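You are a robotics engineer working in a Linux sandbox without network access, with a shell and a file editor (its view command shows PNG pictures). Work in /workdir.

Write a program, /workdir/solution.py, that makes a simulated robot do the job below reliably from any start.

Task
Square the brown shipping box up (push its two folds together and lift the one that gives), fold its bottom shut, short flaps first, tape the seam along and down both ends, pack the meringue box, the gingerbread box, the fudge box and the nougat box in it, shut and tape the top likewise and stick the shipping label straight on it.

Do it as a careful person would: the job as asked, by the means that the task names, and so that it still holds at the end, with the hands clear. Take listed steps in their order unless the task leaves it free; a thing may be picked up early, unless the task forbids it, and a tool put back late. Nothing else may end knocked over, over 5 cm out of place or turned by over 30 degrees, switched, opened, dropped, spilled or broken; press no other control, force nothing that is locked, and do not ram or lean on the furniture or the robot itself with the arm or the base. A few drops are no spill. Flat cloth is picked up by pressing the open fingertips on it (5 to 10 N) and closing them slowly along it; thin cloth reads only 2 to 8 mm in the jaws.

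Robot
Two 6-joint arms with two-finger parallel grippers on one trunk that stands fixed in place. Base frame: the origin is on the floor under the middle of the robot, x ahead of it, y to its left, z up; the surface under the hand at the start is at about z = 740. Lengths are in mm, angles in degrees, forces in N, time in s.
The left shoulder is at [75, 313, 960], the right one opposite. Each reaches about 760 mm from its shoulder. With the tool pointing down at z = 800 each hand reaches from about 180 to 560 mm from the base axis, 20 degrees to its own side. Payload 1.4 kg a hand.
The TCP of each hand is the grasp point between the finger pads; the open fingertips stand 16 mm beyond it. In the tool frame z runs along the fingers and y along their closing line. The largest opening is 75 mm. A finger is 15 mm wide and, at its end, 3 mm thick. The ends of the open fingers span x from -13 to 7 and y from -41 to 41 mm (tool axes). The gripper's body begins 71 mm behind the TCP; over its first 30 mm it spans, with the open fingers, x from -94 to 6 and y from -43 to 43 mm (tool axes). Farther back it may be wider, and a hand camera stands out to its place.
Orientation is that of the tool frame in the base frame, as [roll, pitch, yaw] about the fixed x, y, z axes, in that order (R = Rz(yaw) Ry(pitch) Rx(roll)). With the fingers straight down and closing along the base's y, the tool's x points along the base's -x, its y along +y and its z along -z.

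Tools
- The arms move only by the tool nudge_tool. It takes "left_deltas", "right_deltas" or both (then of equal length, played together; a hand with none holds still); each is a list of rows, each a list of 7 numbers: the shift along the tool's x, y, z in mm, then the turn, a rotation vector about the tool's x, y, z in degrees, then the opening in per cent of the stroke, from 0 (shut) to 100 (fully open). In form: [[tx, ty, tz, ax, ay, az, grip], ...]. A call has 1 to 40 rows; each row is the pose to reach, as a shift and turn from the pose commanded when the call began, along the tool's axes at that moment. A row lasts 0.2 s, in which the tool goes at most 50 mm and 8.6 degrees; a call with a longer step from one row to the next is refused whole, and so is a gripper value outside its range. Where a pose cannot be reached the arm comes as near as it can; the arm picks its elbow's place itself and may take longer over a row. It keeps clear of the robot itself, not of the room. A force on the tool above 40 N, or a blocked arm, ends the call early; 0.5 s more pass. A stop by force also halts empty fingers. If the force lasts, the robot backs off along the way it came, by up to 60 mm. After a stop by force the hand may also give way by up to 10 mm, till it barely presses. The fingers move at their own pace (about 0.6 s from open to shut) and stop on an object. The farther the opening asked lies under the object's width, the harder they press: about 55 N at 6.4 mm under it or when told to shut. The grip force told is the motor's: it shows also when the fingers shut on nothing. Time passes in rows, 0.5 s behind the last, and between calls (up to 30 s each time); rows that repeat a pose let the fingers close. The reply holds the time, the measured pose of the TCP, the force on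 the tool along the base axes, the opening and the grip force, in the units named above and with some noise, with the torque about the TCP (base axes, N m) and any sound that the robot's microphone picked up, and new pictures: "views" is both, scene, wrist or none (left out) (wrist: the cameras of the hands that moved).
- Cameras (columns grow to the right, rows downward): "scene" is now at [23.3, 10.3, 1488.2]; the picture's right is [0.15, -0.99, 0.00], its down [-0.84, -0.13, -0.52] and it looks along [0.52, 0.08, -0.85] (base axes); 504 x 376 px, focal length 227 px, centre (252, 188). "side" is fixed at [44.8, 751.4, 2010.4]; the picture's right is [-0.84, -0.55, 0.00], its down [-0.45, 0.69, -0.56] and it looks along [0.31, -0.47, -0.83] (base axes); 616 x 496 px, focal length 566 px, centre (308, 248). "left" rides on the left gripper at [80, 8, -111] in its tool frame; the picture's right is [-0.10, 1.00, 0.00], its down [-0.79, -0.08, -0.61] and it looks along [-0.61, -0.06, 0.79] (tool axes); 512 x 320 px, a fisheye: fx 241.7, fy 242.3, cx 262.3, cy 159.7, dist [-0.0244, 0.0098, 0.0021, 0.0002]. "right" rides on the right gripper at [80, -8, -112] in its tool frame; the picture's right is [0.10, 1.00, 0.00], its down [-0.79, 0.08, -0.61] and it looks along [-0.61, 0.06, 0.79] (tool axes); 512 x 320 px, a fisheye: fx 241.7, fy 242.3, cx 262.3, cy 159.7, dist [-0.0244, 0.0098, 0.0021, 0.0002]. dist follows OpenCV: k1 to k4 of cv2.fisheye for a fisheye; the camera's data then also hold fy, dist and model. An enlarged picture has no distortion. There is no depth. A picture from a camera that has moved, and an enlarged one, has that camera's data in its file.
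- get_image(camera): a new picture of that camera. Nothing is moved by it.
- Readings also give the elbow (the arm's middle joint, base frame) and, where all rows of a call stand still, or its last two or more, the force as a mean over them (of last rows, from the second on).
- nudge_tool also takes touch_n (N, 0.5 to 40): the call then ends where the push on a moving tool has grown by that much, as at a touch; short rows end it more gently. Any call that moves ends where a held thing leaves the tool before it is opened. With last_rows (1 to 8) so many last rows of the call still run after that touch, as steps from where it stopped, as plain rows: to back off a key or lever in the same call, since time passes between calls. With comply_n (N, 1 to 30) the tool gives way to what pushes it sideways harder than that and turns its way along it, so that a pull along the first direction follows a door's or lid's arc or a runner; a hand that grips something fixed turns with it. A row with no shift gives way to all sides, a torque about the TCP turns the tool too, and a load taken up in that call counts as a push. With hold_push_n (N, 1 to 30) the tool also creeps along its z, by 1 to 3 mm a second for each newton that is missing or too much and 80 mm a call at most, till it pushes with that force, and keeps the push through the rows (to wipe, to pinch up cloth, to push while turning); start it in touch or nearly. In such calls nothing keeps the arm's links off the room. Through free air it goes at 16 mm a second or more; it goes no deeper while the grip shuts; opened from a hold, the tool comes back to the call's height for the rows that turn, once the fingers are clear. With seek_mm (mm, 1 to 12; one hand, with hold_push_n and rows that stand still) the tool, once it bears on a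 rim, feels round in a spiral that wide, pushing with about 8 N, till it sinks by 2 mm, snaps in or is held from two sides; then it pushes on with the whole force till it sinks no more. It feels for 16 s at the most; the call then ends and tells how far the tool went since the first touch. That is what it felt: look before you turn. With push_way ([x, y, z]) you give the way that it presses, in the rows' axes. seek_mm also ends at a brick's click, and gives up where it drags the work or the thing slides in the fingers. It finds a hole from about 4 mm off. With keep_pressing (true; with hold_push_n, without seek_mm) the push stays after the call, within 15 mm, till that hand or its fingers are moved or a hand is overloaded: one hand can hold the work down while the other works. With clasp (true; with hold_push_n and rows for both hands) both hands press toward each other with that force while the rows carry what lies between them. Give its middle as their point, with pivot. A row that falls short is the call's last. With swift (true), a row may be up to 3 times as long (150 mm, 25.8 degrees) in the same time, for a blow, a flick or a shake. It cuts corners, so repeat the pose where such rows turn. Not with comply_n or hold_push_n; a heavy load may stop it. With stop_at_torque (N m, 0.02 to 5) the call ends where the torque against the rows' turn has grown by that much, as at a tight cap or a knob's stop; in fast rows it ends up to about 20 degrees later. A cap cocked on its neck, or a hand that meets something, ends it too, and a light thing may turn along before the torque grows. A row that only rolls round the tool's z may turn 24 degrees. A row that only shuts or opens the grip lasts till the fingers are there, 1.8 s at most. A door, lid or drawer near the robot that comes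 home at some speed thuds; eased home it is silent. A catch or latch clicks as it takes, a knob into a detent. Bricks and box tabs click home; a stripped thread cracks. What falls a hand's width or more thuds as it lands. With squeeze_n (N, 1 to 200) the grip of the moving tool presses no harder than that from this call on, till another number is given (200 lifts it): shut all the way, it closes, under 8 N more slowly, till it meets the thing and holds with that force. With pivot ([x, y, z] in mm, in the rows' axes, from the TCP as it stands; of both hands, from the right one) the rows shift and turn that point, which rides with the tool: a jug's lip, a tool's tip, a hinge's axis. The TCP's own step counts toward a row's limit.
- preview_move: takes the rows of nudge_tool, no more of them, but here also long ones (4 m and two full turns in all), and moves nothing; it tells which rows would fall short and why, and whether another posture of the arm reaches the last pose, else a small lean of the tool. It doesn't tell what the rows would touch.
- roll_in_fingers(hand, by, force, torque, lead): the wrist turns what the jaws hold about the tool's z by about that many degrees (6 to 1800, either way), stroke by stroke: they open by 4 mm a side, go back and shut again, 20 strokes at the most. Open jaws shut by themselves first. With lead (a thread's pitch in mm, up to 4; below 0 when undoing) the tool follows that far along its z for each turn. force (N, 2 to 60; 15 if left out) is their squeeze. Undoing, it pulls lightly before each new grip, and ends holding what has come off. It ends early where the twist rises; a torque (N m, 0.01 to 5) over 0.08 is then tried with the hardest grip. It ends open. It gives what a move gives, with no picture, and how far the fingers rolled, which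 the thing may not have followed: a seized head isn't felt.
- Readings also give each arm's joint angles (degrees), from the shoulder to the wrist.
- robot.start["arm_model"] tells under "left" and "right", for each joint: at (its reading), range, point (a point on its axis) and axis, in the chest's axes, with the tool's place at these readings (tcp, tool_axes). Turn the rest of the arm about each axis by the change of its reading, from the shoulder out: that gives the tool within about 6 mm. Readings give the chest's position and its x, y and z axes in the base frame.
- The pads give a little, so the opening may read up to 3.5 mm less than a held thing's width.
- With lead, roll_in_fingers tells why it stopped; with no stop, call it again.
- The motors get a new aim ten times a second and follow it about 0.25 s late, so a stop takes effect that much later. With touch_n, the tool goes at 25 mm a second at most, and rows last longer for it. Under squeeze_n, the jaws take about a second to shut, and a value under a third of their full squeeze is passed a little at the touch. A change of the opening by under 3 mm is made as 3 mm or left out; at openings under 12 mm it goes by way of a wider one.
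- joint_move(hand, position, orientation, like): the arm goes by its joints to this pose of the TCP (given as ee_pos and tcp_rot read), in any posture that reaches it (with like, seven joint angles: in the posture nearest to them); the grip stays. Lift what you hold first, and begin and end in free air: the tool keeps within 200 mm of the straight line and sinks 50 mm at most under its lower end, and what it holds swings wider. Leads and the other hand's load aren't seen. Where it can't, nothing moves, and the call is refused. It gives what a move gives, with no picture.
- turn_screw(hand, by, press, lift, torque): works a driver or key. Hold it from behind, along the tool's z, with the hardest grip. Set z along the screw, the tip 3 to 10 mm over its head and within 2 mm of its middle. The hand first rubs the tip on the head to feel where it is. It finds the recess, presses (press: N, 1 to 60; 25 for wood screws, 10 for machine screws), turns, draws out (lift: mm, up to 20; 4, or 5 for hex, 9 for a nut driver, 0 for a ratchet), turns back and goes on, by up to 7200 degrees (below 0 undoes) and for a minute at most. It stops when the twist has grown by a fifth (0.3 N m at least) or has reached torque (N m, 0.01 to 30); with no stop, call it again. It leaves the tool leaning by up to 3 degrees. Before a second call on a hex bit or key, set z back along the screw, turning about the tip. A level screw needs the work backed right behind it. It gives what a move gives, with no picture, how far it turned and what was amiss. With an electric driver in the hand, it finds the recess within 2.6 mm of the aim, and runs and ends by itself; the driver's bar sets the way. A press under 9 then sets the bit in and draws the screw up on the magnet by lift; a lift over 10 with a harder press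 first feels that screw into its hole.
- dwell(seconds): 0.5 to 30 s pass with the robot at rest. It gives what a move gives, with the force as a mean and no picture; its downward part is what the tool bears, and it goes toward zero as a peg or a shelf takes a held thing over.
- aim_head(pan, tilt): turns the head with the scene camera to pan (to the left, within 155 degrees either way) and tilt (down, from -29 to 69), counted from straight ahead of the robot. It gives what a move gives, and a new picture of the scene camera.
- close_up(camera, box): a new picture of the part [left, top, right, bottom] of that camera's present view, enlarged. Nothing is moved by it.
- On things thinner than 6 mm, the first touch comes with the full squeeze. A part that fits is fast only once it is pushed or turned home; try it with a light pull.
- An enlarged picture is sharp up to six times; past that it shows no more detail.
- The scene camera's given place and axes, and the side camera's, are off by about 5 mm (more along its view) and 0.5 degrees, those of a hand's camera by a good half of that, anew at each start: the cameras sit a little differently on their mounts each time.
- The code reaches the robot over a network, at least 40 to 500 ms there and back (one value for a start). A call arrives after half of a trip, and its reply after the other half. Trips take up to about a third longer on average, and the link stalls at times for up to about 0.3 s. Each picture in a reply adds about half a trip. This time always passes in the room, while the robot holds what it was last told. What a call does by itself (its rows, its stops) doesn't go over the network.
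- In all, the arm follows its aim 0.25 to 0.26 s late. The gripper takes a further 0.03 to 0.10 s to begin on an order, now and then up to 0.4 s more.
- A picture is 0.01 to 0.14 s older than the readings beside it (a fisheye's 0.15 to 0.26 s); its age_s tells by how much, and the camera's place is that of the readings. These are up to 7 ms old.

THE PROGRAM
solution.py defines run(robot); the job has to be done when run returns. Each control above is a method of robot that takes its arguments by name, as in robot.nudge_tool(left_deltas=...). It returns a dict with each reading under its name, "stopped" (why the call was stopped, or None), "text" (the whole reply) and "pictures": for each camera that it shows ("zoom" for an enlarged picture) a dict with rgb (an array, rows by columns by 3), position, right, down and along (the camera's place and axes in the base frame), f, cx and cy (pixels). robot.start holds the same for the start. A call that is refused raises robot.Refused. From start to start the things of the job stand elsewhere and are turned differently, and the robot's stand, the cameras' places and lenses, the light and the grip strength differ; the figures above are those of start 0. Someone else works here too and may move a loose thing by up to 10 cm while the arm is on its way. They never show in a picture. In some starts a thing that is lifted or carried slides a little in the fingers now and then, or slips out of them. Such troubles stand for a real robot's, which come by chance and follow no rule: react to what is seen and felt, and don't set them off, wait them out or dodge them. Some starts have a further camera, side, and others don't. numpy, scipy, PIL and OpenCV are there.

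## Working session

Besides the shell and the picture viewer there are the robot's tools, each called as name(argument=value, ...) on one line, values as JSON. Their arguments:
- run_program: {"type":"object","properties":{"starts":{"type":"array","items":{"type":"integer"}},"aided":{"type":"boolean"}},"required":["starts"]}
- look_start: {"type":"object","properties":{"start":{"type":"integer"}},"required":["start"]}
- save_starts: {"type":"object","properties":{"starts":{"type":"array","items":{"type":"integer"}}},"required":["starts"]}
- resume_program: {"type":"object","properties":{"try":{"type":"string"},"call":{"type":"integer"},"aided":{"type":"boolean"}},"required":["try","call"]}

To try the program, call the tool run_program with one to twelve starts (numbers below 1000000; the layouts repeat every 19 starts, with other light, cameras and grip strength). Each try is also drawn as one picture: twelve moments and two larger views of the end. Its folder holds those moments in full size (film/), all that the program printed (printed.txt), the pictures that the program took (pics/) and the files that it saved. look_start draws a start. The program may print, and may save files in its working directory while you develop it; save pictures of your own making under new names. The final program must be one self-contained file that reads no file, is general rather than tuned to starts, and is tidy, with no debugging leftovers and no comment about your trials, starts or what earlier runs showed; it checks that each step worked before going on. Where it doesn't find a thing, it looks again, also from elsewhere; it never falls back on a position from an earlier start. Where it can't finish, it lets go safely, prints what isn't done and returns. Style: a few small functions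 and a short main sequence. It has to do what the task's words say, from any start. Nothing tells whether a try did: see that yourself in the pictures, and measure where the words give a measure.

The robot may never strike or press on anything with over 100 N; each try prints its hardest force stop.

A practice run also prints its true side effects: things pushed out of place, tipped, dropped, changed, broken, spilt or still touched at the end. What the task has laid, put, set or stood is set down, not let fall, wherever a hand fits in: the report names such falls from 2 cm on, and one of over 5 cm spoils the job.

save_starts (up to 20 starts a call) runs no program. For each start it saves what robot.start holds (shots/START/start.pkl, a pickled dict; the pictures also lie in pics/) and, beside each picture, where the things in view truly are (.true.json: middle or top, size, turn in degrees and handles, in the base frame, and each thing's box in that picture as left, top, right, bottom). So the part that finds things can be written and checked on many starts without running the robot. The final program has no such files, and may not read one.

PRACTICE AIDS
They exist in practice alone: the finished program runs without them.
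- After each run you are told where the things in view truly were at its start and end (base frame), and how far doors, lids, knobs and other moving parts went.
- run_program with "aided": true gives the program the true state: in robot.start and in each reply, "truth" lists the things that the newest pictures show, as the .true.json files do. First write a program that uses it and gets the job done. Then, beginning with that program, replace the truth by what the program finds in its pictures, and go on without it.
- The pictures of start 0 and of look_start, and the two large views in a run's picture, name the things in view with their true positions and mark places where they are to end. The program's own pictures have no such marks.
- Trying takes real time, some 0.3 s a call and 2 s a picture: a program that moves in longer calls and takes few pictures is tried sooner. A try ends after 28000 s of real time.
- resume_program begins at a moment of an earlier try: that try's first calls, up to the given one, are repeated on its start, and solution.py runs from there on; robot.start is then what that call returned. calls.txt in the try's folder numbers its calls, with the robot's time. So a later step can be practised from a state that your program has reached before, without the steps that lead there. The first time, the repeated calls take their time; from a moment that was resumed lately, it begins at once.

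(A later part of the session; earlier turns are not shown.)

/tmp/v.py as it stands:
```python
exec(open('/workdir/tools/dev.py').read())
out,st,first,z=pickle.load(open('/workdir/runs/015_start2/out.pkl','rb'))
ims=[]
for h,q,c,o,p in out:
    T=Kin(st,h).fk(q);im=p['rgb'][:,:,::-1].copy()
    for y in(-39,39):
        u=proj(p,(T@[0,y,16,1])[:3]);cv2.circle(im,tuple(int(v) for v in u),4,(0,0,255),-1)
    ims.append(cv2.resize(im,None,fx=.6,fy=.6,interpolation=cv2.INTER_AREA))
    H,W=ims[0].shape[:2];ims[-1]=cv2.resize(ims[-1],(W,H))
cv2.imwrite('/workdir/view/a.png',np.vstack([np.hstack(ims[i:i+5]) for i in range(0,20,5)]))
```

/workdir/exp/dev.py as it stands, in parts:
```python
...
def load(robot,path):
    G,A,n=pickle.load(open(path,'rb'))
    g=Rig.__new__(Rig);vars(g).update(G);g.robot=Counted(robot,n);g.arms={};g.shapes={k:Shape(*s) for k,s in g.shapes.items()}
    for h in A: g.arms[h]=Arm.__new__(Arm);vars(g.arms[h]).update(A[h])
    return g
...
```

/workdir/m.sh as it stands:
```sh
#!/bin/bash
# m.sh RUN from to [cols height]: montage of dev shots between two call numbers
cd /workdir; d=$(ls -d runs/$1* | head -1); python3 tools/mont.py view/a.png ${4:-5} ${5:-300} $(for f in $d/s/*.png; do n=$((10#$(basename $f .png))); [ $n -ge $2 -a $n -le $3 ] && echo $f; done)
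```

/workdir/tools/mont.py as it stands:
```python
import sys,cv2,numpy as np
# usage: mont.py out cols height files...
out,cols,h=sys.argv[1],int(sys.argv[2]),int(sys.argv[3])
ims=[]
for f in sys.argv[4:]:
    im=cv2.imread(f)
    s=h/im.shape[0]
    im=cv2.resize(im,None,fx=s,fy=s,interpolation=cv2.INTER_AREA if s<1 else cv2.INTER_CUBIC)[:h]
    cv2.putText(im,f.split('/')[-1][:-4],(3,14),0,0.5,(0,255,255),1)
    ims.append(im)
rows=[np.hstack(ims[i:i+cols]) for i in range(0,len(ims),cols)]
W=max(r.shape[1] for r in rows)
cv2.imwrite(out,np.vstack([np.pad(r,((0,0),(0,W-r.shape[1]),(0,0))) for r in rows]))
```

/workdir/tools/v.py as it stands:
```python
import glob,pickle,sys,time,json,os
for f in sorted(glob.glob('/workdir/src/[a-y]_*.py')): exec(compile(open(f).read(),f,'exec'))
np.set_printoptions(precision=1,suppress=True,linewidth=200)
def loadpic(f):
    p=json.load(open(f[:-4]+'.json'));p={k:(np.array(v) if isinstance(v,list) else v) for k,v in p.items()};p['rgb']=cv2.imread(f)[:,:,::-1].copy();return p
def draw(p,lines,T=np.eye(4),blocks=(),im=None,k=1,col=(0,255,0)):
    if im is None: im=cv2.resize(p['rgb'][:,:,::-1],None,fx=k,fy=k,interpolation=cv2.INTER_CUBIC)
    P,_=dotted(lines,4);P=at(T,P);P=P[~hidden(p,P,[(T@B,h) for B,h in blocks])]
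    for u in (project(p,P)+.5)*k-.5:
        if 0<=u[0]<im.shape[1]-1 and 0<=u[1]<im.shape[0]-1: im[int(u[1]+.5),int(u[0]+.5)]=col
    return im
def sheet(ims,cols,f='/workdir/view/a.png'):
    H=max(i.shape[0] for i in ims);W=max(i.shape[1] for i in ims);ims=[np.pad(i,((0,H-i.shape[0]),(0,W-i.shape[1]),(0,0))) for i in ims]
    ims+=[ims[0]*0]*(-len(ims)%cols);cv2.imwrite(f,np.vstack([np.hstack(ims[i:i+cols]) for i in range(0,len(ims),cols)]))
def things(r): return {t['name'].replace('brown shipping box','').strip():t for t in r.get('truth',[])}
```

```bash
cd /workdir; for s in 1 2 7 4; do echo "### $s"; cut -c1-220 runs/088_start$s/log.txt | head -90; done
```

```text
### 1
== 0 look_round call 0 t=0 15:03
search 3 [416.3 -26.4 740. ] -1.2 0.22
search 3 [468.   96.1 740. ] -0.2 0.51
camera z -7.2053137009590955
found shipping label [570.6 394.6 815. ] -0.2 0.79 0.98
found tape gun [ 386.1 -219.9  769. ] -1.9 0.75 0.86
found meringue box [399.  332.5 740. ] -169.1 0.73 0.87
found gingerbread box [390.3 504.2 740. ] 133.5 0.72 0.88
found fudge box [ 477.5 -373.8  740. ] 93.3 0.5 0.89
found nougat box [ 365.8 -410.8  740. ] -49.5 0.67 0.97
== 1 calibrate call 16 t=6 15:04
== 2 calibrate call 16 t=6 15:04
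== 3 survey call 16 t=6 15:04
85 0 740 0 x 260.0 cam [164.    0.  862.1] wrist [243.8   0.  925.3] the arm would meet the robot's body
85 0 740 100 x 260.0 cam [164.  100.  862.1] wrist [243.8 100.  925.3] the arm would meet the robot's body
85 0 740 170 x 260.0 cam [164.  170.  862.1] wrist [243.8 170.  925.3] the arm would meet the robot's body
85 0 740 240 x 260.0 cam [164.  240.  862.1] wrist [243.8 240.  925.3] the arm would meet the robot's body
85 0 740 313 x 260.0 cam [164.  313.  862.1] wrist [243.8 313.  925.3] the arm would meet the robot's body
85 0 740 400 x 260.0 cam [164.  400.  862.1] wrist [243.8 400.  925.3] the arm would meet the robot's body
85 0 800 0 x 170.0 cam [ 74.    0.  922.1] wrist [153.8   0.  985.3] the arm would meet the robot's body
85 0 800 100 x 170.0 cam [ 74.  100.  922.1] wrist [153.8 100.  985.3] the arm would meet the robot's body
85 0 800 170 x 170.0 cam [ 74.  170.  922.1] wrist [153.8 170.  985.3] the arm would meet the robot's body
85 0 800 240 x 210.0 cam [114.  240.  922.1] wrist [193.8 240.  985.3] the arm would meet the robot's body
85 0 800 313 x 225.0 cam [129.  313.  922.1] wrist [208.8 313.  985.3] the arm would meet the robot's body
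85 0 800 400 x 170.0 cam [ 74.  400.  922.1] wrist [153.8 400.  985.3] the arm would meet the robot's body
60 0 740 0 x 315.0 cam [176.4   0.  810.1] wrist [222.    0.  901.1] the arm would meet the robot's body
60 0 740 100 x 315.0 cam [176.4 100.  810.1] wrist [222.  100.  901.1] the arm would meet the robot's body
60 0 740 170 x 315.0 cam [176.4 170.  810.1] wrist [222.  170.  901.1] the arm would meet the robot's body
60 0 740 240 x 315.0 cam [176.4 240.  810.1] wrist [222.  240.  901.1] the arm would meet the robot's body
60 0 740 313 x 315.0 cam [176.4 313.  810.1] wrist [222.  313.  901.1] the arm would meet the robot's body
60 0 740 400 x 315.0 cam [176.4 400.  810.1] wrist [222.  400.  901.1] the arm would meet the robot's body
60 0 800 0 x 200.0 cam [ 61.4   0.  870.1] wrist [107.    0.  961.1] the arm would meet the robot's body
60 0 800 100 x 200.0 cam [ 61.4 100.  870.1] wrist [107.  100.  961.1] the arm would meet the robot's body
60 0 800 170 x 225.0 cam [ 86.4 170.  870.1] wrist [132.  170.  961.1] the arm would meet the robot's body
60 0 800 240 x 255.0 cam [116.4 240.  870.1] wrist [162.  240.  961.1] the arm would meet the robot's body
60 0 800 313 x 255.0 cam [116.4 313.  870.1] wrist [162.  313.  961.1] the arm would meet the robot's body
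60 0 800 400 x 235.0 cam [ 96.4 400.  870.1] wrist [142.  400.  961.1] the arm would meet the robot's body
85 90 740 0 x 230.0 cam [218.7  85.  869.5] wrist [213.8   0.  925.3] the arm would meet the robot's body
85 90 740 100 x 230.0 cam [218.7 185.  869.5] wrist [213.8 100.  925.3] the arm would meet the robot's body
85 90 740 170 x 230.0 cam [218.7 255.  869.5] wrist [213.8 170.  925.3] the arm would meet the robot's body
85 90 740 240 x 230.0 cam [218.7 325.  869.5] wrist [213.8 240.  925.3] the arm would meet the robot's body
85 90 740 313 x 230.0 cam [218.7 398.  869.5] wrist [213.8 313.  925.3] the arm would meet the robot's body
85 90 740 400 x 230.0 cam [218.7 485.  869.5] wrist [213.8 400.  925.3] the arm would meet the robot's body
85 90 800 0 x 225.0 cam [213.7  85.  929.5] wrist [208.8   0.  985.3] the arm would meet the robot's body
85 90 800 100 x 225.0 cam [213.7 185.  929.5] wrist [208.8 100.  985.3] the arm would meet the robot's body
85 90 800 170 x 225.0 cam [213.7 255.  929.5] wrist [208.8 170.  985.3] the arm would meet the robot's body
85 90 800 240 x 225.0 cam [213.7 325.  929.5] wrist [208.8 240.  985.3] the arm would meet the robot's body
85 90 800 313 x 225.0 cam [213.7 398.  929.5] wrist [208.8 313.  985.3] the arm would meet the robot's body
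85 90 800 400 x 225.0 cam [213.7 485.  929.5] wrist [208.8 400.  985.3] the arm would meet the robot's body
== 4 square_up call 52 t=6 15:04
search 3 [464.6  95.2 740. ] -0.2 0.5
easiest 10 [-80, 67, 14] 2.7
easiest 21 [-40.0, 92, 0] 14.6
confirm shipping box [-0.6 -0.   0. ] 0.2 0.69
feel 16 [-6.8 -8.3 -6.2]
feel 8.0 [-9.6 -4.8 -4. ]
feel 5.5 [-8.8 -3.5 -3.5]
feel 3.0 [-9.7 -2.5 -2.8]
feel 0.5 [-10.2   0.7  -2.7]
feel -2.0 [-7.9  3.9  6.7]
#72 in! | bw=178 lw=2 rw=2 | in [439.0, 186.0, 823.0] -90.0 | tips [427.2 293.  737.7] [397.1 159.  749.9] | F [1 2 6] [-4 -5  2]
#74 up | bw=178 lw=2 rw=2 | in [439.0, 186.0, 823.0] -90.0 | tips [426.5 291.2 737.5] [394.9 161.7 750.6] | F [7 6 7] [ 8 10 -1]
#76 up | bw=174 lw=6 rw=6 | in [439.0, 186.0, 824.0] -91.0 | tips [426.5 291.4 737.6] [394.7 162.  764. ] | F [4 4 6] [ 0 -1 -6]
#78 up | bw=178 lw=2 rw=2 | in [439.0, 177.0, 823.0] -90.0 | tips [426.  282.3 737.4] [395.  164.3 791.9] | F [2 2 9] [-1  0 -4]
#80 up | bw=178 lw=2 rw=2 | in [439.0, 170.0, 823.0] -90.0 | tips [425.5 274.7 737.5] [393.5 160.7 810.2] | F [-3  2  5] [-1 -1 -5]
#82 up | bw=178 lw=2 rw=2 | in [439.0, 170.0, 823.0] -90.0 | tips [425.9 273.  737.5] [391.8 156.3 826.2] | F [2 6 9] [ 0  0 -4]
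#84 held! | bw=178 lw=2 rw=2 | in [439.0, 169.0, 823.0] -90.0 | tips [426.  273.1 737.6] [391.9 156.9 829.1] | F [1 7 8] [ 1  0 -4]
#91 rest! |  | in [439.0, 169.0, 823.0] -89.0 | tips [ 254.1  476.5 1000.1] [ 251.6 -501.9  998.9] | F [4 3 3] [ 4 -4  4]
search 3 [469.8  85.2 740. ] 0.0 0.49
easiest 0 [-15, 85] 0.0
easiest 6 [-38, 78, 22] 1.0
confirm shipping box [0.7 0.  0. ] 0.1 0.49
#106 squeeze! | bw=178 lw=2 rw=2 | in [439.0, 157.0, 823.0] -89.0 | tips [454.9 263.2 738.8] [438.9 -76.  763.1] | F [-3  1  1] [-8 -4  2]
#108 th12 | bw=178 lw=2 rw=2 | in [439.0, 154.0, 824.0] -89.0 | tips [455.2 260.1 739.6] [437.3 -75.7 781.4] | F [-5  2 -1] [-1  0 -4]
#110 th25 | bw=178 lw=2 rw=2 | in [440.0, 141.0, 825.0] -89.0 | tips [455.8 247.7 743.5] [435.5 -76.4 814.4] | F [-1  3 -4] [-1  0 -5]
search 4 [472.2  57.4 740. ] 0.4 0.46
MISS square_up the folds don't give
GAVE UP
== None withdraw call 111 t=149 15:06
#112 miss! | bw=178 lw=2 rw=2 | in [440.0, 141.0, 825.0] -89.0 | tips [455.8 247.7 743.5] [435.5 -76.4 814.4] | F [-1  3 -4] [-1  0 -5]
### 2
== 0 look_round call 0 t=0 15:03
search 3 [363.7  -3.2 740. ] 5.4 0.29
search 3 [359.7  54.2 740. ] 6.2 0.49
camera z 5.1041289698616765
found shipping label [441.  360.1 815. ] -19.3 0.78 0.97
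found tape gun [ 321.8 -228.7  769. ] -13.6 0.76 0.88
found meringue box [298.2 331.  740. ] 20.5 0.74 0.84
found gingerbread box [306.8 451.3 740. ] 6.5 0.75 0.82
found fudge box [ 289.3 -391.4  740. ] -6.2 0.57 0.85
found nougat box [ 414.4 -419.2  740. ] 53.4 0.69 0.92
== 1 calibrate call 16 t=6 15:04
== 2 calibrate call 16 t=6 15:04
== 3 square_up call 16 t=6 15:04
search 3 [360.5  54.3 740. ] 6.2 0.49
easiest 0 [-80, 87, 6] 0.0
easiest 1 [-72.0, 92, 10] 0.3
confirm shipping box [0.1 0.9 0. ] 0.2 0.6
feel 16 [  0.8 -16.7 -10.3]
feel 8.0 [-5.9 -6.4 -8.6]
feel 5.5 [-6.6 -5.1 -7.9]
feel 3.0 [-4.4 -5.1 -7.4]
feel 0.5 [-4.  -2.9 -7.1]
feel -2.0 [-5.1  1.5 -6.3]
#33 in! | bw=178 lw=2 rw=2 | in [315.0, 136.0, 823.0] -85.0 | tips [261.9 244.  741. ] [279.6 104.2 757.1] | F [-7  7 10] [ -5 -10   8]
#35 up | bw=178 lw=2 rw=2 | in [317.0, 139.0, 824.0] -85.0 | tips [262.5 242.7 741.1] [283.5 116.8 760.5] | F [-5 11 12] [2 3 0]
#37 up | bw=178 lw=2 rw=2 | in [317.0, 139.0, 824.0] -85.0 | tips [262. 243. 741.] [281.5 127.7 777.2] | F [-6 10 12] [ 2 -1 -4]
#39 up | bw=178 lw=2 rw=2 | in [317.0, 139.0, 824.0] -85.0 | tips [262.2 242.7 740.9] [278.9 120.2 795.8] | F [-6 12 13] [ 1  0 -5]
#41 up | bw=178 lw=2 rw=2 | in [317.0, 139.0, 824.0] -85.0 | tips [262.3 242.2 740.9] [278.6 116.4 815.1] | F [-2 14 15] [ 0 -2 -4]
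#43 up | bw=178 lw=2 rw=2 | in [317.0, 139.0, 824.0] -85.0 | tips [261.5 241.5 740.4] [279.3 112.6 836.7] | F [ 1 17 23] [-5 -9 -3]
#45 held! | bw=178 lw=2 rw=2 | in [317.0, 139.0, 824.0] -85.0 | tips [261.8 241.4 740.7] [277.9 113.  837.6] | F [ 1 16 22] [-4 -7 -3]
#52 rest! |  | in [324.0, 128.0, 823.0] -86.0 | tips [ 256.   477.9 1001.2] [ 259.8 -491.5  999.2] | F [ 1 -1 -4] [ 5 -4  3]
search 3 [369.1  51.1 740. ] 3.8 0.49
easiest 0 [-15, 85] 0.0
easiest 0 [-15, 85, 22] 0.0
confirm shipping box [-0.1 -0.2  0. ] 0.2 0.5
#66 squeeze! | bw=178 lw=2 rw=2 | in [325.0, 127.0, 824.0] -85.0 | tips [344.3 238.9 742.7] [ 365.7 -121.2  751.8] | F [-5  5  0] [-5 -6 -2]
#68 th12 | bw=178 lw=2 rw=2 | in [324.0, 129.0, 828.0] -86.0 | tips [343.7 237.1 742.2] [ 364.1 -122.3  768.1] | F [-4  6  0] [ 0 -4 -6]
#70 th25 | bw=178 lw=2 rw=2 | in [322.0, 131.0, 839.0] -86.0 | tips [344.2 231.2 744.5] [ 362.7 -124.6  801.4] | F [-1  5 -6] [-1 -4 -5]
search 4 [375.6  42.  740. ] 5.1 0.4
MISS square_up the folds don't give
GAVE UP
== None withdraw call 71 t=130 15:05
#72 miss! | bw=178 lw=2 rw=2 | in [323.0, 131.0, 839.0] -86.0 | tips [344.2 231.2 744.5] [ 362.7 -124.6  801.4] | F [-1  5 -6] [-1 -4 -5]
### 7
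== 0 look_round call 0 t=0 15:03
search 3 [368.5 -30.2 740. ] 0.6 0.23
search 3 [507.1 108.6 740. ] -12.6 0.47
camera z 7.523813676225473
found shipping label [563.1 394.1 815. ] -8.9 0.84 0.95
found tape gun [ 389.  -240.1  769. ] 18.5 0.81 0.8
found meringue box [357.4 317.1 740. ] -99.1 0.62 0.84
found gingerbread box [443.8 480.9 740. ] 67.3 0.76 0.88
found fudge box [ 321.9 -412.   740. ] 120.6 0.53 0.93
found nougat box [ 449.5 -424.6  740. ] -13.8 0.66 0.84
== 1 calibrate call 16 t=6 15:04
== 2 calibrate call 16 t=6 15:04
== 3 square_up call 16 t=6 15:04
search 3 [510.3 109.8 740. ] -12.8 0.51
easiest 20 [-80, 77, 30] 5.3
easiest 6 [-72.0, 68, 0] 3.0
confirm shipping box [0.1 1.1 0. ] 0.1 0.57
feel 16 [ -2.7  -3.  -11.8]
feel 8.0 [-6.6  2.8 -8.8]
feel 5.5 [-6.9  4.8 -7.3]
#33 in! | bw=178 lw=2 rw=2 | in [496.0, 200.0, 823.0] -104.0 | tips [485.3 319.7 742. ] [451.3 182.1 767.8] | F [6 3 2] [-13 -13   6]
#35 up | bw=178 lw=2 rw=2 | in [496.0, 200.0, 823.0] -104.0 | tips [484.4 318.3 741.4] [447.9 200.4 773.9] | F [6 6 4] [-9 -9  0]
#37 up | bw=178 lw=2 rw=2 | in [495.0, 193.0, 823.0] -103.0 | tips [481.7 310.7 740.7] [448.5 198.9 776.3] | F [-8  2  6] [ 0 -1 -5]
#39 up | bw=178 lw=2 rw=2 | in [494.0, 189.0, 823.0] -102.0 | tips [481.7 306.7 741.7] [444.3 194.8 793. ] | F [-5  1  7] [-1 -1 -4]
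#41 up | bw=178 lw=2 | in [494.0, 182.0, 823.0] -101.0 | tips [480.  298.1 741.3] [443.3 190.9 810.6] | F [-6  1  7] [ 1  0 -4]
#43 up | bw=178 lw=2 | in [493.0, 172.0, 823.0] -100.0 | tips [478.2 286.9 741. ] [441.6 186.2 816.6] | F [-2  4  7] [ 1  0 -4]
#45 held! | bw=178 lw=2 | in [493.0, 172.0, 823.0] -100.0 | tips [478.2 287.3 741.1] [444.4 189.1 823.2] | F [-3  4  8] [ 9  9 -2]
#52 rest! |  | in [493.0, 172.0, 823.0] -100.0 | tips [ 259.1  484.2 1001.6] [ 259.1 -502.6 1000.7] | F [ 0 -1 -5] [ 5 -3  4]
search 3 [518.5  90.7 740. ] -10.4 0.5
easiest 0 [-15, 85] 0.0
easiest 22 [-38, 54, 22] 3.7
confirm shipping box [0.4 0.5 0. ] 0.0 0.48
#65 squeeze! | bw=178 lw=2 rw=2 | in [494.0, 178.0, 824.0] -101.0 | tips [540.7 285.1 739.3] [454.6 -63.5 759.4] | F [14  4  3] [-6 -6  2]
#67 th12 | bw=178 lw=2 rw=2 | in [494.0, 176.0, 823.0] -101.0 | tips [540.3 282.7 739.7] [461.2 -54.4 789.2] | F [9 4 1] [ 0 -1 -5]
#69 th25 | bw=178 lw=2 rw=2 | in [486.0, 144.0, 824.0] -99.0 | tips [529.4 253.  742. ] [459.6 -55.2 822.3] | F [-4  0 -2] [ 0 -1 -6]
search 4 [512.3  62.8 740. ] -9.5 0.44
MISS square_up the folds don't give
GAVE UP
== None withdraw call 70 t=124 15:05
#71 miss! | bw=178 lw=2 rw=2 | in [486.0, 143.0, 824.0] -99.0 | tips [529.4 253.  742. ] [459.6 -55.2 822.3] | F [-4  0 -2] [ 0 -1 -6]
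### 4
== 0 look_round call 0 t=0 15:03
search 3 [373.2 -41.5 740. ] 0.6 0.34
search 3 [373.8 -50.7 740. ] 0.8 0.52
camera z -3.199967111968931
found shipping label [474.9 249.4 815. ] 0.7 0.83 0.97
found tape gun [ 298.1 -367.5  769. ] -0.9 0.77 0.8
found meringue box [364.4 402.6 740. ] -159.8 0.69 0.86
found gingerbread box [242.4 231.5 740. ] 72.4 0.76 0.81
found fudge box [ 272.4 -543.4  740. ] 149.6 0.57 0.86
found nougat box [ 383.2 -524.7  740. ] 175.1 0.68 0.92
== 1 calibrate call 16 t=6 15:04
== 2 calibrate call 16 t=6 15:04
== 3 square_up call 16 t=6 15:04
search 3 [372.5 -50.6 740. ] 0.6 0.49
easiest 0 [-80, 87, 6] 0.0
easiest 0 [-72.0, 80, 10] 0.0
confirm shipping box [-0.2 -0.2  0. ] 0.2 0.58
STOP stopped in row 3 (left hand): the force on the tool passed its limit at 40 N (the readings are from after the stop); the commanded pose is now the measured one []
MISS square_up stopped in row 3 (left hand): the force on the tool passed its limit at 40 N (the readings are from after the stop); the commanded pose is now the measured one
GAVE UP
== None withdraw call 28 t=41 15:04
#29 miss! | bw=178 lw=2 rw=2 | in [333.0, 30.0, 823.0] -90.0 | tips [295.3 147.2 741.5] [290.2 -15.5 766.8] | F [ 1  0 -2] [0 0 0]
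```

```bash
cd /workdir; cat src/a_geom.py src/b_vision.py src/d_a_things.py src/d_b_box.py
```

```text
"""Square up, tape, pack, close and label a shipping box with two soft arms."""
from collections import namedtuple

import cv2
import numpy as np
from scipy.optimize import least_squares
from scipy.spatial.transform import Rotation

TABLE = 740.0
HANDS = ("left", "right")
X, Y, Z = np.eye(3)


# ---------------------------------------------------------------- geometry

def unit(v):
    return np.asarray(v, float) / np.linalg.norm(v, axis=-1, keepdims=True)


def frame(origin=(0, 0, 0), axes=np.eye(3)):
    T = np.eye(4)
    T[:3, :3], T[:3, 3] = axes, origin
    return T


def shift(x=0.0, y=0.0, z=0.0):
    return frame((x, y, z))


def turn(axis, degrees, about=(0, 0, 0)):
    R = cv2.Rodrigues(np.radians(np.asarray(axis, float) * degrees))[0]
    return frame(about - R @ about, R)


def aim(origin, z, x):
    """The frame with this z axis and its x axis as near to x as can be."""
    z = unit(z)
    x = unit(x - z * (z @ x))
    return frame(origin, np.c_[x, np.cross(z, x), z])


def at(T, points):
    return np.asarray(points, float) @ T[:3, :3].T + T[:3, 3]


def inv(T):
    return np.linalg.inv(T)


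def rotvec(R):
    return Rotation.from_matrix(R[:3, :3]).as_rotvec(degrees=True)


def apart(A, B):
    """Distance and angle between two frames."""
    return np.linalg.norm(A[:3, 3] - B[:3, 3]), np.linalg.norm(rotvec(inv(A) @ B))


def between(A, B, t):
    T = A @ turn(rotvec(inv(A) @ B), t)
    T[:3, 3] = A[:3, 3] + (B[:3, 3] - A[:3, 3]) * t
    return T


def heading(v):
    return np.degrees(np.arctan2(v[1], v[0]))


def level(degrees):
    return turn(Z, degrees)[:3, 0]


def wrap(degrees, period=360):
    return (degrees + period / 2) % period - period / 2


def sin(degrees):
    return np.sin(np.radians(degrees))


def cos(degrees):
    return np.cos(np.radians(degrees))


def block(T, low, high):
    """A cuboid as (frame at its middle, half sizes), from its corners in the frame T."""
    low, high = np.array(low, float), np.array(high, float)
    return T @ frame((low + high) / 2), np.abs(high - low) / 2


def placed(T, blocks):
    return [(T @ B, half) for B, half in blocks]


# ---------------------------------------------------------------- pictures

def project(picture, points):
    d = (points - picture["position"]) @ np.array([picture[k] for k in ("right", "down", "along")]).T
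    return picture["f"] * d[..., :2] / d[..., 2:] + (picture["cx"], picture["cy"])


def moved(T, picture):
    """The picture with its camera's place and axes carried along by T."""
    axes = {k: T[:3, :3] @ picture[k] for k in ("right", "down", "along")}
    return {**picture, **axes, "position": at(T, picture["position"])}


def tints(picture, grid):
    """The logarithms of red/green, blue/green and brightness at a grid of points; NaN outside the picture."""
    light = np.log(picture["rgb"] + np.float32(8))
    tint = np.dstack([light[..., 0] - light[..., 1], light[..., 2] - light[..., 1], light.mean(2)])
    return cv2.remap(tint, project(picture, grid).astype(np.float32), None, cv2.INTER_LINEAR, borderValue=[np.nan] * 3)


def scale(picture, point):
    """Pixels to the millimetre at a point."""
    return picture["f"] / ((point - picture["position"]) @ picture["along"])


def hidden(picture, points, blocks):
    """Which points lie behind one of the blocks."""
    covered = np.zeros(len(points), bool)
    for T, half in blocks:
        start = at(inv(T), points)
        way = unit(at(inv(T), picture["position"]) - start) + 1e-9
        ends = np.array([(-half - start) / way, (half - start) / way])
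        covered |= ends.max(0).min(1) > np.maximum(ends.min(0).max(1), 0) + 0.3
    return covered


def block_edges(blocks, shortest=10):
    lines = []
    for T, half in blocks:
        for i in np.flatnonzero(2 * half > shortest):
            for signs in ((1, 1), (1, -1), (-1, 1), (-1, -1)):
                lines.append(at(T, [np.insert(signs, i, end) * half for end in (-1, 1)]))
    return lines


def outline(corners):
    return list(zip(corners, np.roll(corners, 1, 0)))


def dotted(lines, spacing=9):
    """Points along lines, and the lines' directions there."""
    points, ways = [], []
    for a, b in lines:
        n = max(1, int(np.linalg.norm(b - a) / spacing))
        points += [a + (b - a) * (i + 0.5) / n for i in range(n)]
        ways += [unit(b - a)] * n
    return np.array(points), np.array(ways)


class Edges:
    """How strongly a picture shows an edge, for each pixel and each of 12 directions."""

    def __init__(self, picture):
        self.picture, self.widened = picture, {}
        light = np.log(cv2.GaussianBlur(picture["rgb"].astype(np.float32), (0, 0), 0.8) + 12)
        warmth = 2.5 * cv2.GaussianBlur(light[..., 0] - light[..., 2], (0, 0), 0.8)
        down, right = np.gradient(np.dstack([light.mean(2), warmth]), axis=(0, 1))
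        self.maps = []
        for angle in np.arange(12) * 15:
            across, along = down * cos(angle) - right * sin(angle), down * sin(angle) + right * cos(angle)
            step = np.maximum(np.abs(across) - np.abs(along), 0).max(2) ** 2
            self.maps.append((step / (step + 0.04 ** 2)).astype(np.float32))

    def read(self, points, ways, slack):
        """Edge strength at points with these directions, if each may be off by slack pixels."""
        if slack not in self.widened:
            square = np.ones((2 * slack + 1,) * 2)
            self.widened[slack] = np.pad([cv2.GaussianBlur(cv2.dilate(m, square), (0, 0), 0.5 + slack / 2)
                                          for m in self.maps], ((0, 0), (1, 1), (1, 1)))
        maps, pixels = self.widened[slack], project(self.picture, points)
        d = project(self.picture, points + ways) - pixels
        direction = np.rint(np.arctan2(d[..., 1], d[..., 0]) * 12 / np.pi).astype(int) % 12
        u, v = (np.clip(pixels[..., i] + 1.5, 0, maps.shape[2 - i] - 1).astype(int) for i in (0, 1))
        return maps[direction, v, u]


def shown(edges, lines, blocks, slack=2):
    """How well these lines show (0 to 1), as far as the blocks don't hide them."""
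    points, ways = dotted(lines, 4)
    seen = ~hidden(edges.picture, points, blocks)
    return edges.read(points, ways, int(slack * scale(edges.picture, points[0])))[seen].sum() / (seen.sum() + 5)


def locate(edges, lines, guess, spread, blocks=(), others=()):
    """The pose near guess at which a model's lines lie best on a picture's edges, and how well (0 to 1).

    spread bounds the shifts along and turns about the model's axes; blocks are the model's own solids
    and others those of the room that may hide it.
    """
    points, ways = dotted(lines)
    seen = ~hidden(edges.picture, at(guess, points), placed(guess, blocks) + list(others))
    if seen.sum() < 10:
        return guess, 0.0
    points, ways = points[seen], ways[seen]
    lever = np.r_[1, 1, 1, np.full(3, np.radians(np.linalg.norm(points, axis=1).mean()))]
    random, best, reach = np.random.default_rng(0), np.zeros((1, 6)), np.array(spread, float)
    for step, count in ((5, 16000), (3, 3000), (1.5, 1500), (0.7, 800), (0.3, 600)):
        tries = best[random.integers(len(best), size=count)] + random.uniform(-1, 1, (count, 6)) * reach
        R = guess[:3, :3] @ Rotation.from_rotvec(tries[:, 3:], degrees=True).as_matrix()
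        some = slice(None, None, 1 + len(points) * count // 2000000)
        fit = edges.read(points[some] @ R.transpose(0, 2, 1) + at(guess, tries[:, None, :3]),
                         ways[some] @ R.transpose(0, 2, 1), int(step * scale(edges.picture, guess[:3, 3]))).mean(1)
        best, reach = tries[np.argsort(-fit)[:count // 100]], np.minimum(reach, 1.5 * step / lever)
    found = best.mean(0)
    return guess @ frame(found[:3]) @ turn(found[3:], 1), fit.max()


# ---------------------------------------------------------------- finding things

# A shape has edges, blocks that fill it, patches of colour, and the height of its frame when it lies about.
Shape = namedtuple("Shape", "lines solids patches level")
# Tints as they differ from the table's.
RED, GREEN, YELLOW, BLUE = (0.55, 0.05, -0.55), (-0.26, -0.1, -0.6), (0.17, -0.42, -0.35), (-0.26, 0.32, -0.55)
WHITE, DARK = (-0.13, 0.18, 0.35), (-0.14, 0.19, -0.95)

BOX, GUN, LABEL = "shipping box", "tape gun", "shipping label"
SWEETS = {"meringue box": ((100, 50, 42), RED), "gingerbread box": ((105, 48, 34), GREEN),
          "fudge box": ((75, 45, 30), YELLOW), "nougat box": ((80, 40, 28), BLUE)}
# The gun's frame lies in the middle of its handle: x toward the roller, z up as it lies on the table.
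ROLL, ROLLER = np.array([121.0, 24, 0]), np.array([229.0, -34, 0])


def oblong(x, y, z=0):
    return outline(np.array([(x, y, z), (-x, y, z), (-x, -y, z), (x, -y, z)], float))


def ring(middle, radius, count=24):
    return outline(np.array([middle + radius * level(360 * i / count) for i in range(count)]))


def sweet_shape(size, colour):
    """A coloured box with a white label; its frame lies under its middle."""
    x, y, z = np.multiply(size, (0.5, 0.5, 1))
    solid = [block(np.eye(4), (-x, -y, 0), (x, y, z))]
    return Shape(block_edges(solid), solid, [(colour, oblong(x - 2, y - 2, z)), (WHITE, oblong(x - 12, y - 11, z))], 0)


def gun_shape():
    handle = [block(np.eye(4), (-64, -11, -16), (64, 11, 16))]
    drums = [block(frame(middle) @ turn(Z, angle), (-0.9 * radius, -0.37 * radius, -24), (0.9 * radius, 0.37 * radius, 24))
             for middle, radius in ((ROLL, 54), (ROLLER, 12)) for angle in (0, 45, 90, 135)]
    plate, top = [block(np.eye(4), (150, -36, -29), (225, 0, 20))], ROLL + 24 * Z
    lines = block_edges(handle) + ring(top, 54) + ring(top, 38) + ring(ROLL - 24 * Z, 54) + ring(ROLLER + 25 * Z, 12, 8)
    patches = [(RED, oblong(55, 4, 16)), (RED, ring(top, 28)), (YELLOW, ring(top, 46))]
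    return Shape(lines, handle + drums + plate, patches, 29)


def label_shape():
    """The label on its feeder; its frame has x toward its top, away from the end that overhangs."""
    rim = [(np.array([-20, y, 0]), np.array([70, y, 0])) for y in (-48, 48)] + [(np.array([66, -40, 0]), np.array([66, 40, 0]))]
    return Shape(oblong(57, 38), [block(np.eye(4), (-34, -59, -75), (86, 59, -0.5))],
                 [(WHITE, oblong(51, 33)), (DARK, rim)], 75)


SHAPES = {LABEL: label_shape(), GUN: gun_shape(), **{name: sweet_shape(*sweet) for name, sweet in SWEETS.items()}}


def spot(picture, shape):
    """The three level poses at which a shape's patches best match a picture's colours, with how well (0 to 1)."""
    grid = np.stack(np.meshgrid(np.arange(130, 850, 2.0), np.arange(-800, 800, 2.0), TABLE), -1)[:, :, 0]
    usual, layers = np.nanmedian(tints(picture, grid[100:-100:5, 60:260:5]), (0, 1)), []
    for colour, lines in shape.patches:
        points = dotted(lines, 4)[0]
        off = (tints(picture, grid + (shape.level + points[0, 2]) * Z) - usual - colour) / (0.15, 0.15, 0.45)
        layers.append((np.pad(np.nan_to_num(np.exp(-(off ** 2).sum(2) / 2)), 110).astype(np.float32), points))
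    rows, columns = grid.shape[:2]
    scores = np.ones((48, rows, columns), np.float32)
    for i, score in enumerate(scores):
        for likeness, points in layers:
            cells = np.rint(at(turn(Z, 7.5 * i), points[::2]) / 2).astype(int) + 110
            score *= sum(likeness[v:v + rows, u:u + columns] for u, v, _ in cells) / len(cells)
    found = []
    for _ in range(3):
        i, v, u = np.unravel_index(scores.argmax(), scores.shape)
        found.append((frame(grid[v, u] + shape.level * Z) @ turn(Z, 7.5 * i), scores[i, v, u] ** (1 / len(layers))))
        scores[:, max(v - 20, 0):v + 20, max(u - 20, 0):u + 20] = 0
    return found


def middle(T, shape):
    """The middle of a shape and a radius that takes it in."""
    ends = at(T, np.reshape(shape.lines, (-1, 3)))
    low, high = ends.min(0), ends.max(0)
    return (low + high) / 2, np.linalg.norm(high - low) / 2


def find(rig, name):
    """Look for a thing round its last place, then all over the table, then from the parked hands."""
    shape = SHAPES[name]
    views = [((450, y, TABLE), 290, side) for y, side in ((380, None), (-400, None), (0, None), (440, "left"), (-440, "right"))]
    if name in rig.places:
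        point, radius = middle(rig.places[name], shape)
        views.insert(0, (point, radius + 90, None))
    for point, radius, side in views:
        picture = rig.look(point, radius, side)
        edges, others = Edges(picture), rig.around(name) + ([] if side else rig.blocks())
        for guess, match in spot(picture, shape):
            T, fit = locate(edges, shape.lines, guess, (8, 8, 0, 0, 0, 8), shape.solids, others)
            if fit > 0.6 and match * fit > 0.27:
                log("found", name, T[:3, 3], round(heading(T[:3, 0]), 1), round(match, 2), round(fit, 2))
                return rig.remember(name, T, shape)
    raise Miss(f"the {name} is nowhere to be seen")


def confirm(rig, name, side=None):
    """With the hands on their way, check from the head or from a hand that a thing is still where it was."""
    place, shape = rig.places[name], rig.shapes[name]
    point, radius = middle(place, shape)
    rig.rest()
    T, fit = locate(Edges(rig.look(point, radius + 30, side)), shape.lines, place, (30, 30, 0, 0, 0, 15), shape.solids,
                    [] if side else rig.blocks())
    far, angle = apart(T, place)
    log("confirm", name, (inv(place) @ T)[:3, 3], round(angle, 1), round(fit, 2))
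    check(fit > (0.25 if name == BOX else 0.45) and far < 12 and angle < 7, f"the {name} isn't where it was")

# ---------------------------------------------------------------- the box

# The box's frame: x along the seam, y across it, z out of the end that is worked on.
LONG, SHORT, DEEP, FLAP, CARD = 110.0, 80.0, 50.5, 80.5, 4.0
LID = DEEP + CARD / 2                                 # how far a shut end lies from the middle


def walls(skew=90):
    """The frames of front, right, back and left wall (y inward), with their half widths."""
    lean = SHORT * np.array([cos(skew), sin(skew), 0])
    return [(frame(-lean), LONG), (shift(LONG) @ turn(Z, skew), SHORT),
            (frame(lean) @ turn(Z, 180), LONG), (shift(-LONG) @ turn(Z, 180 + skew), SHORT)]


def flap_frame(wall, fold, end=1, skew=90):
    """The frame at a flap's crease: z toward its free edge, y out of its inner face."""
    W, _ = walls(skew)[wall]
    return W @ turn(Y, 90 - 90 * end) @ shift(0, -CARD / 2, DEEP - CARD * (wall % 2)) @ turn(X, -fold)


def flap_block(wall, fold, end=1, skew=90):
    half = walls()[wall][1] - CARD
    return block(flap_frame(wall, fold, end, skew), (-half, -CARD / 2, 0), (half, CARD / 2, FLAP))


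def box_blocks(near=(0,) * 4, far=(0,) * 4, skew=90):
    """The box's panels, with the flaps of its two ends folded by these angles."""
    panels = [block(W, (-half, -CARD, -DEEP + CARD * (i % 2)), (half, 0, DEEP - CARD * (i % 2)))
              for i, (W, half) in enumerate(walls(skew))]
    return panels + [flap_block(i, folds[i], end, skew) for end, folds in ((1, near), (-1, far)) for i in range(4)]


# A bench frame lies on the table under the lying box: x away from the robot, y toward the left fold.
# A seat is a level frame at the standing box's middle: y along the seam, x away from the robot.
FOLD, SLOT, BRIM = LONG + SHORT, LONG - SHORT, DEEP + FLAP
STANDING, FOLDING, TAPING = aim((0, 0, 0), Z, -Y), (405, 15), (442, 67)
OPEN, TUCKED, CREASED, SHUT = (0,) * 4, (0, 81, 0, 81), (44, 88, 52, 88), (90,) * 4   # how an end's flaps stand


def box_shape(T, upper=OPEN, lower=OPEN, skew=90):
    solids = placed(T, box_blocks(upper, lower, skew))
    return Shape(block_edges(solids), solids, None, None)


def lying(skew):
    return box_shape(aim((0, SHORT * (1 - cos(skew)), CARD + SHORT * sin(skew)), -X, -Y), skew=skew)


def search(rig, edges, shapes, guess, reach):
    """The shape, by its key, that fits best within reach of the guess, its pose and how well it fits."""
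    def fits(key, guess, far, angle):
        shape = shapes[key]
        return (key, *locate(edges, shape.lines, guess, (far, far, 0, 0, 0, angle), shape.solids, rig.blocks()))

    steps = (-reach / 1.5, 0, reach / 1.5) if reach > 60 else (0,)
    found = max((fits(key, guess @ shift(x, y), min(reach, 30 + reach / 4), 6 + reach / 5)
                 for key in shapes for x in steps for y in steps), key=lambda found: found[2])
    log("search", found[0], found[1][:3, 3], round(heading(found[1][:3, 0]), 1), round(found[2], 2))
    return found


def find_lying(rig, skews):
    """The bench frame of the lying box, and which of these angles its walls make."""
    guess = rig.places.get(BOX, shift(400, 0, TABLE))
    for radius, reach, tried in ((220, 30, skews), (320, 190, skews[:2])):
        edges = Edges(rig.look(at(guess, (0, 0, 30)), radius))
        skew, bench, fit = search(rig, edges, {skew: lying(skew) for skew in tried}, guess, reach)
        if fit > 0.36:
            return rig.remember(BOX, bench, lying(skew)), skew
    raise Miss("the lying box can't be made out")


def flap_angle(rig, edges, seat, wall, upper, lower):
    """How far one of the upper flaps is folded."""
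    def seen(angle):
        solids = box_shape(seat @ STANDING, upper[:wall] + (angle,) + upper[wall + 1:], lower).solids
        lines, blocks = block_edges(solids[4 + wall:5 + wall]), solids + rig.blocks()
        return shown(edges, lines[4:], blocks) * (0.3 + shown(edges, lines[0:3:2], blocks))

    return max(range(-12, 94, 3), key=seen)


def find_box(rig, upper, lower, flaps=()):
    """The seat of the standing box whose flaps are folded by about these angles, and the true angles of some."""
    seat = rig.places[BOX] @ shift(z=TABLE + (LID if lower == SHUT else BRIM) - rig.places[BOX][2, 3])
    for radius, reach in ((200, 30), (300, 150)):
        edges = Edges(rig.look(at(seat, 25 * Z), radius))
        _, guess, _ = search(rig, edges, {90: box_shape(STANDING, upper, lower)}, seat, reach)
        seen = tuple(flap_angle(rig, edges, guess, wall, upper, lower) if wall in flaps else upper[wall] for wall in range(4))
        shapes = {skew: box_shape(STANDING, seen, lower, skew) for skew in (90, 86, 94)}
        skew, found, fit = search(rig, edges, shapes, guess, 6)
        log("flaps", seen)
        if fit > 0.36:
            return rig.remember(BOX, found, shapes[skew], [box_room(seen)]), seen
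    raise Miss("the standing box can't be made out")


def box_room(upper=OPEN):
    top = DEEP + CARD + FLAP * cos(min(upper))
    return block(np.eye(4), (-SHORT - CARD, -LONG - CARD, -BRIM), (SHORT + CARD, LONG + CARD, top))


def station(rig, x, yaw):
    """The seat at this distance and turn that leaves the box room to turn among the other things."""
    def crowded(y):
        return max(25 - clearance(np.array([(422, y, TABLE + 20, 150)]), rig.around(BOX)), 0)

    return shift(x, easiest((-5, 5, -15, 15, -25, 25, -35, 35, -45), crowded), rig.places[BOX][2, 3]) @ turn(Z, yaw)
```

```bash
cd /workdir; ./m.sh 088_start1 72 78 2 520; python3 - <<'E'
import json,glob
f=sorted(glob.glob('shots/1/pics/*scene*.true.json'))[0]
for t in json.load(open(f)):
    if 'shipping box' in t['name']: print(t)
E
```

```text
Traceback (most recent call last):
  File "<stdin>", line 4, in <module>
TypeError: string indices must be integers, not 'str'
```

View /workdir/view/a.png

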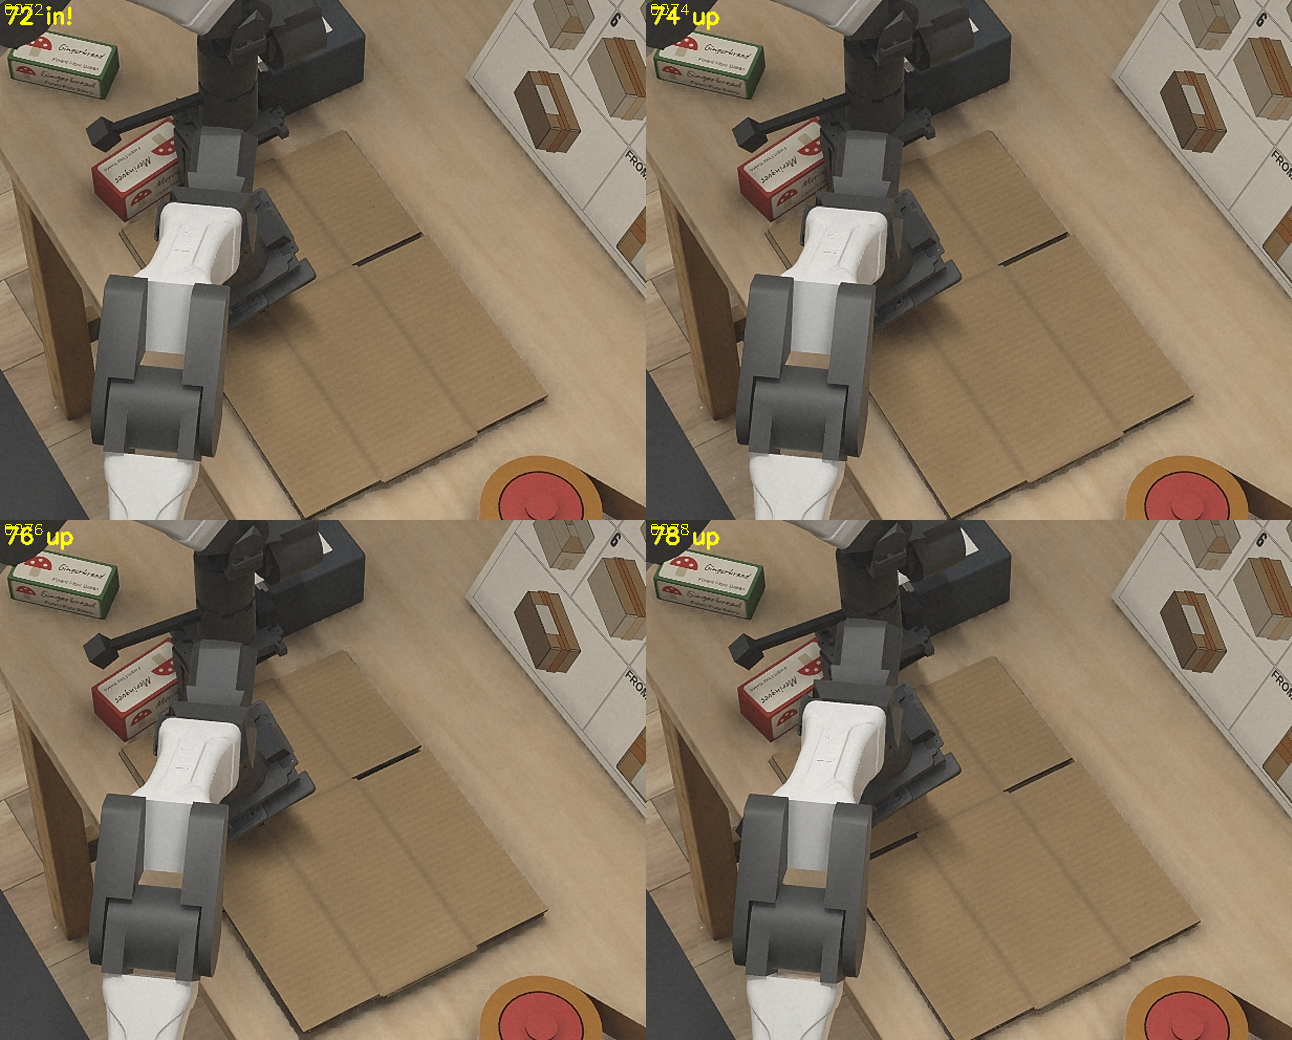

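```bash
cd /workdir; python3 - <<'E'
import json,glob
f=sorted(glob.glob('shots/1/pics/*scene*.true.json'))[0]
d=json.load(open(f)); print(d.keys())
for t in d['things']:
    if 'shipping box' in t['name']: print({k:v for k,v in t.items() if k!='box'})
E
cat tools/dry.py; cat tools/lay.py | head -40
```

```text
dict_keys(['time_s', 'things'])
{'name': 'brown shipping box inside', 'top': [433.0, 180.0, 823.0], 'size': [208.0, 148.0], 'yaw': -90.0}
exec(open('/workdir/tools/lay.py').read())
import collections,inspect,os
GUNS={6:(389,-410,18),7:(387,-248,20),8:(486,-410,-6),9:(413,-232,-4),12:(420,-330,0),17:(505,-290,0)}
for n in range(114,124):
    s,r,z,w,q=pickle.load(open(f'/workdir/runs/085_start{n}/out.pkl','rb'))
    if n%19 in GUNS:
        G=locate(Edges(z[2]),SHAPES[GUN].lines,spot(z[2],SHAPES[GUN])[0][0],(8,8,0,0,0,8),SHAPES[GUN].solids)[0];GUNS[n%19]=(*G[:2,3],heading(G[:3,0]))
EASEL=670
def layout(n):
    T=truth(n);L={}
    for k in SWEETS: L[k]=shift(*T[k]['centre'][:2],TABLE)@turn(Z,T[k]['yaw'])
    L[LABEL]=shift(*T[LABEL]['centre'])@turn(Z,T[LABEL]['yaw']+90)
    g=GUNS.get(n) or (*T['red tape gun']['handles'][0][:2],T['red tape gun']['yaw'])
    L[GUN]=shift(*g[:2],TABLE+29)@turn(Z,g[2]);return L
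def dev(*a): pass
def unreach(*a): pass
def check(*a): pass
def confirm(*a): pass
def find(rig,name): return rig.places[name]
def find_lying(rig,skews):
    if skews==SKEWS: return rig.places[BOX],(90 if rig.erected else 3)
    if skews[0]==25: rig.erected=True
    return rig.places[BOX],skews[0]
def find_box(rig,upper,lower,flaps=()):
    S=rig.places[BOX]@shift(z=TABLE+(LID if lower==SHUT else BRIM)-rig.places[BOX][2,3])
    return rig.remember(BOX,S,None,[box_room(upper)]),upper
def see_gun(rig,side): return rig.pose(side)@inv(rig.arms[side].grasp)
def tape_gaps(*a): return 0
def label_shows(rig,g,s): return g,0.7
class Dry(Rig):
    def __init__(s,n):
        s.robot=type('R',(),{'start':START});Rig.__init__(s,s.robot);s.erected=False;s.worst={};s.step='';s.notes=[]
        for a in s.arms.values(): a.read=a.goal=a.told=PARKED.copy()
        for k,T in layout(n).items(): s.remember(k,T,SHAPES[k])
        s.remember(BOX,bench(n),lying(3))
    def rest(s,*a): pass
    def settle(s,*a): pass
    def grip(s,o,squeeze=0):
        for h,v in o.items(): s.arms[h].grip=v/.75
    def bad(s,k,v,lim):
        if v<lim:
            f=[f for f in inspect.stack(0) if 'src/' in f.filename and 'c_robot' not in f.filename][0]
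            key=(s.step,k)
            if v<s.worst.get(key,(99,))[0]: s.worst[key]=(v,f'{f.function}:{f.lineno}')
    def play(s,commands,**o):
        for i in range(len(next(iter(commands.values())))):
            for h in commands: s.arms[h].read=QS[h].pop(0)
            B={h:a.balls(a.read) for h,a in s.arms.items()}
            for h in commands:
                a=s.arms[h];b=B[h]
                for k,bl in s.rooms.items():
                    if k not in(BOX,a.thing,s.target) or 0: s.bad(h[0]+'-'+k[:3],clearance(b,bl),6)
                s.bad(h[0]+'-easel',clearance(b,[block(shift(EASEL,0,TABLE)@turn(Y,30),(0,-450,0),(300,450,300))]),0)
                s.bad(h[0]+'-trunk',clearance(b[13:],TRUNK),5)
                s.bad(h[0]+'-limit',np.minimum(a.read-a.limits[0],a.limits[1]-a.read).min(),2)
                s.bad(h[0]+'-table',(b[:,2]-b[:,3])[:len(b)-len(a.held)].min()-TABLE,-16)
            l,r=(B[h][:len(B[h])-len(s.arms[h].held)] for h in HANDS)
            s.bad('arms',(np.linalg.norm(l[:,None,:3]-r[:,:3],axis=2)-l[:,3:]-r[:,3]).min(),10)
        for h in commands: s.arms[h].told=commands[h][-1]
QS={h:[] for h in HANDS};RIG=[None]
_cmd,_solve=Arm.command,Arm.solve
def command(a,q):
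    QS['left' if a is RIG[0].arms['left'] else 'right'].append(q);return _cmd(a,q)
Arm.command=command
def unreach(side,miss,*q):
    RIG[0].bad(side[0]+'-reach',-(q[1] if miss=='travel' else miss),-1)
def log(*a):
    if a[0]=='easiest' and a[-1]>float(os.environ.get('E',12)): RIG[0].notes.append('%s %s %.0f'%(RIG[0].step,*a[2:]))
def dry(n,steps):
    g=RIG[0]=Dry(n)
    for i,(name,step,*a) in enumerate(STEPS):
        if i<3 or i>max(steps): continue
        g.step='%d%s'%(i,step.__name__[:6]);g.target={pack:a and a[0],stick_label:LABEL,tape:GUN,put_gun:GUN}.get(step)
        if i in steps: step(g,*a)
        else:
            if step==square_up: g.remember(BOX,g.places[BOX]@shift(y=-146),lying(90))
            elif step==pack: g.rooms.pop(a[0])
            elif step!=put_gun: g.remember(BOX,station(g,*(TAPING if step in(fold_long,tape,turn_over) else FOLDING)),None,[box_room()])
    return g
if __name__=='__main__' and len(sys.argv)>1:
    for n in eval(sys.argv[1]):
        g=dry(n,eval(sys.argv[2]) if len(sys.argv)>2 else range(30))
        print(n,'; '.join(f'{s} {k} {v:.0f} {w}' for (s,k),(v,w) in g.worst.items()),g.notes or '',flush=True)
exec(open('/workdir/tools/v.py').read())
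def log(*a): pass
FL={0:(466,5,-29),1:(478,100,0),2:(366,55,7),3:(444,-25,11),4:(378,-50,0),5:(374,-71,28),6:(359,-114,-29),7:(514,104,-13),8:(426,-157,13),9:(438,53,-34),10:(271,66,8),11:(428,50,0),12:(447,-40,16),13:(347,32,-1),14:(466,-9,17),15:(428,50,0),16:(486,-31,-4),17:(469,-58,16),18:(378,50,0)}
def truth(n):
    T={}
    for f in glob.glob(f'/workdir/shots/{n}/pics/*.true.json'):
        d=json.load(open(f))
        for t in (d if isinstance(d,list) else d['things']): T[t['name']]=t
    return T
START=pickle.load(open('/workdir/shots/1/start.pkl','rb'))
ARM={h:Arm(START,h) for h in HANDS}
def bench(n): return shift(*FL[n][:2],TABLE)@turn(Z,FL[n][2])
```

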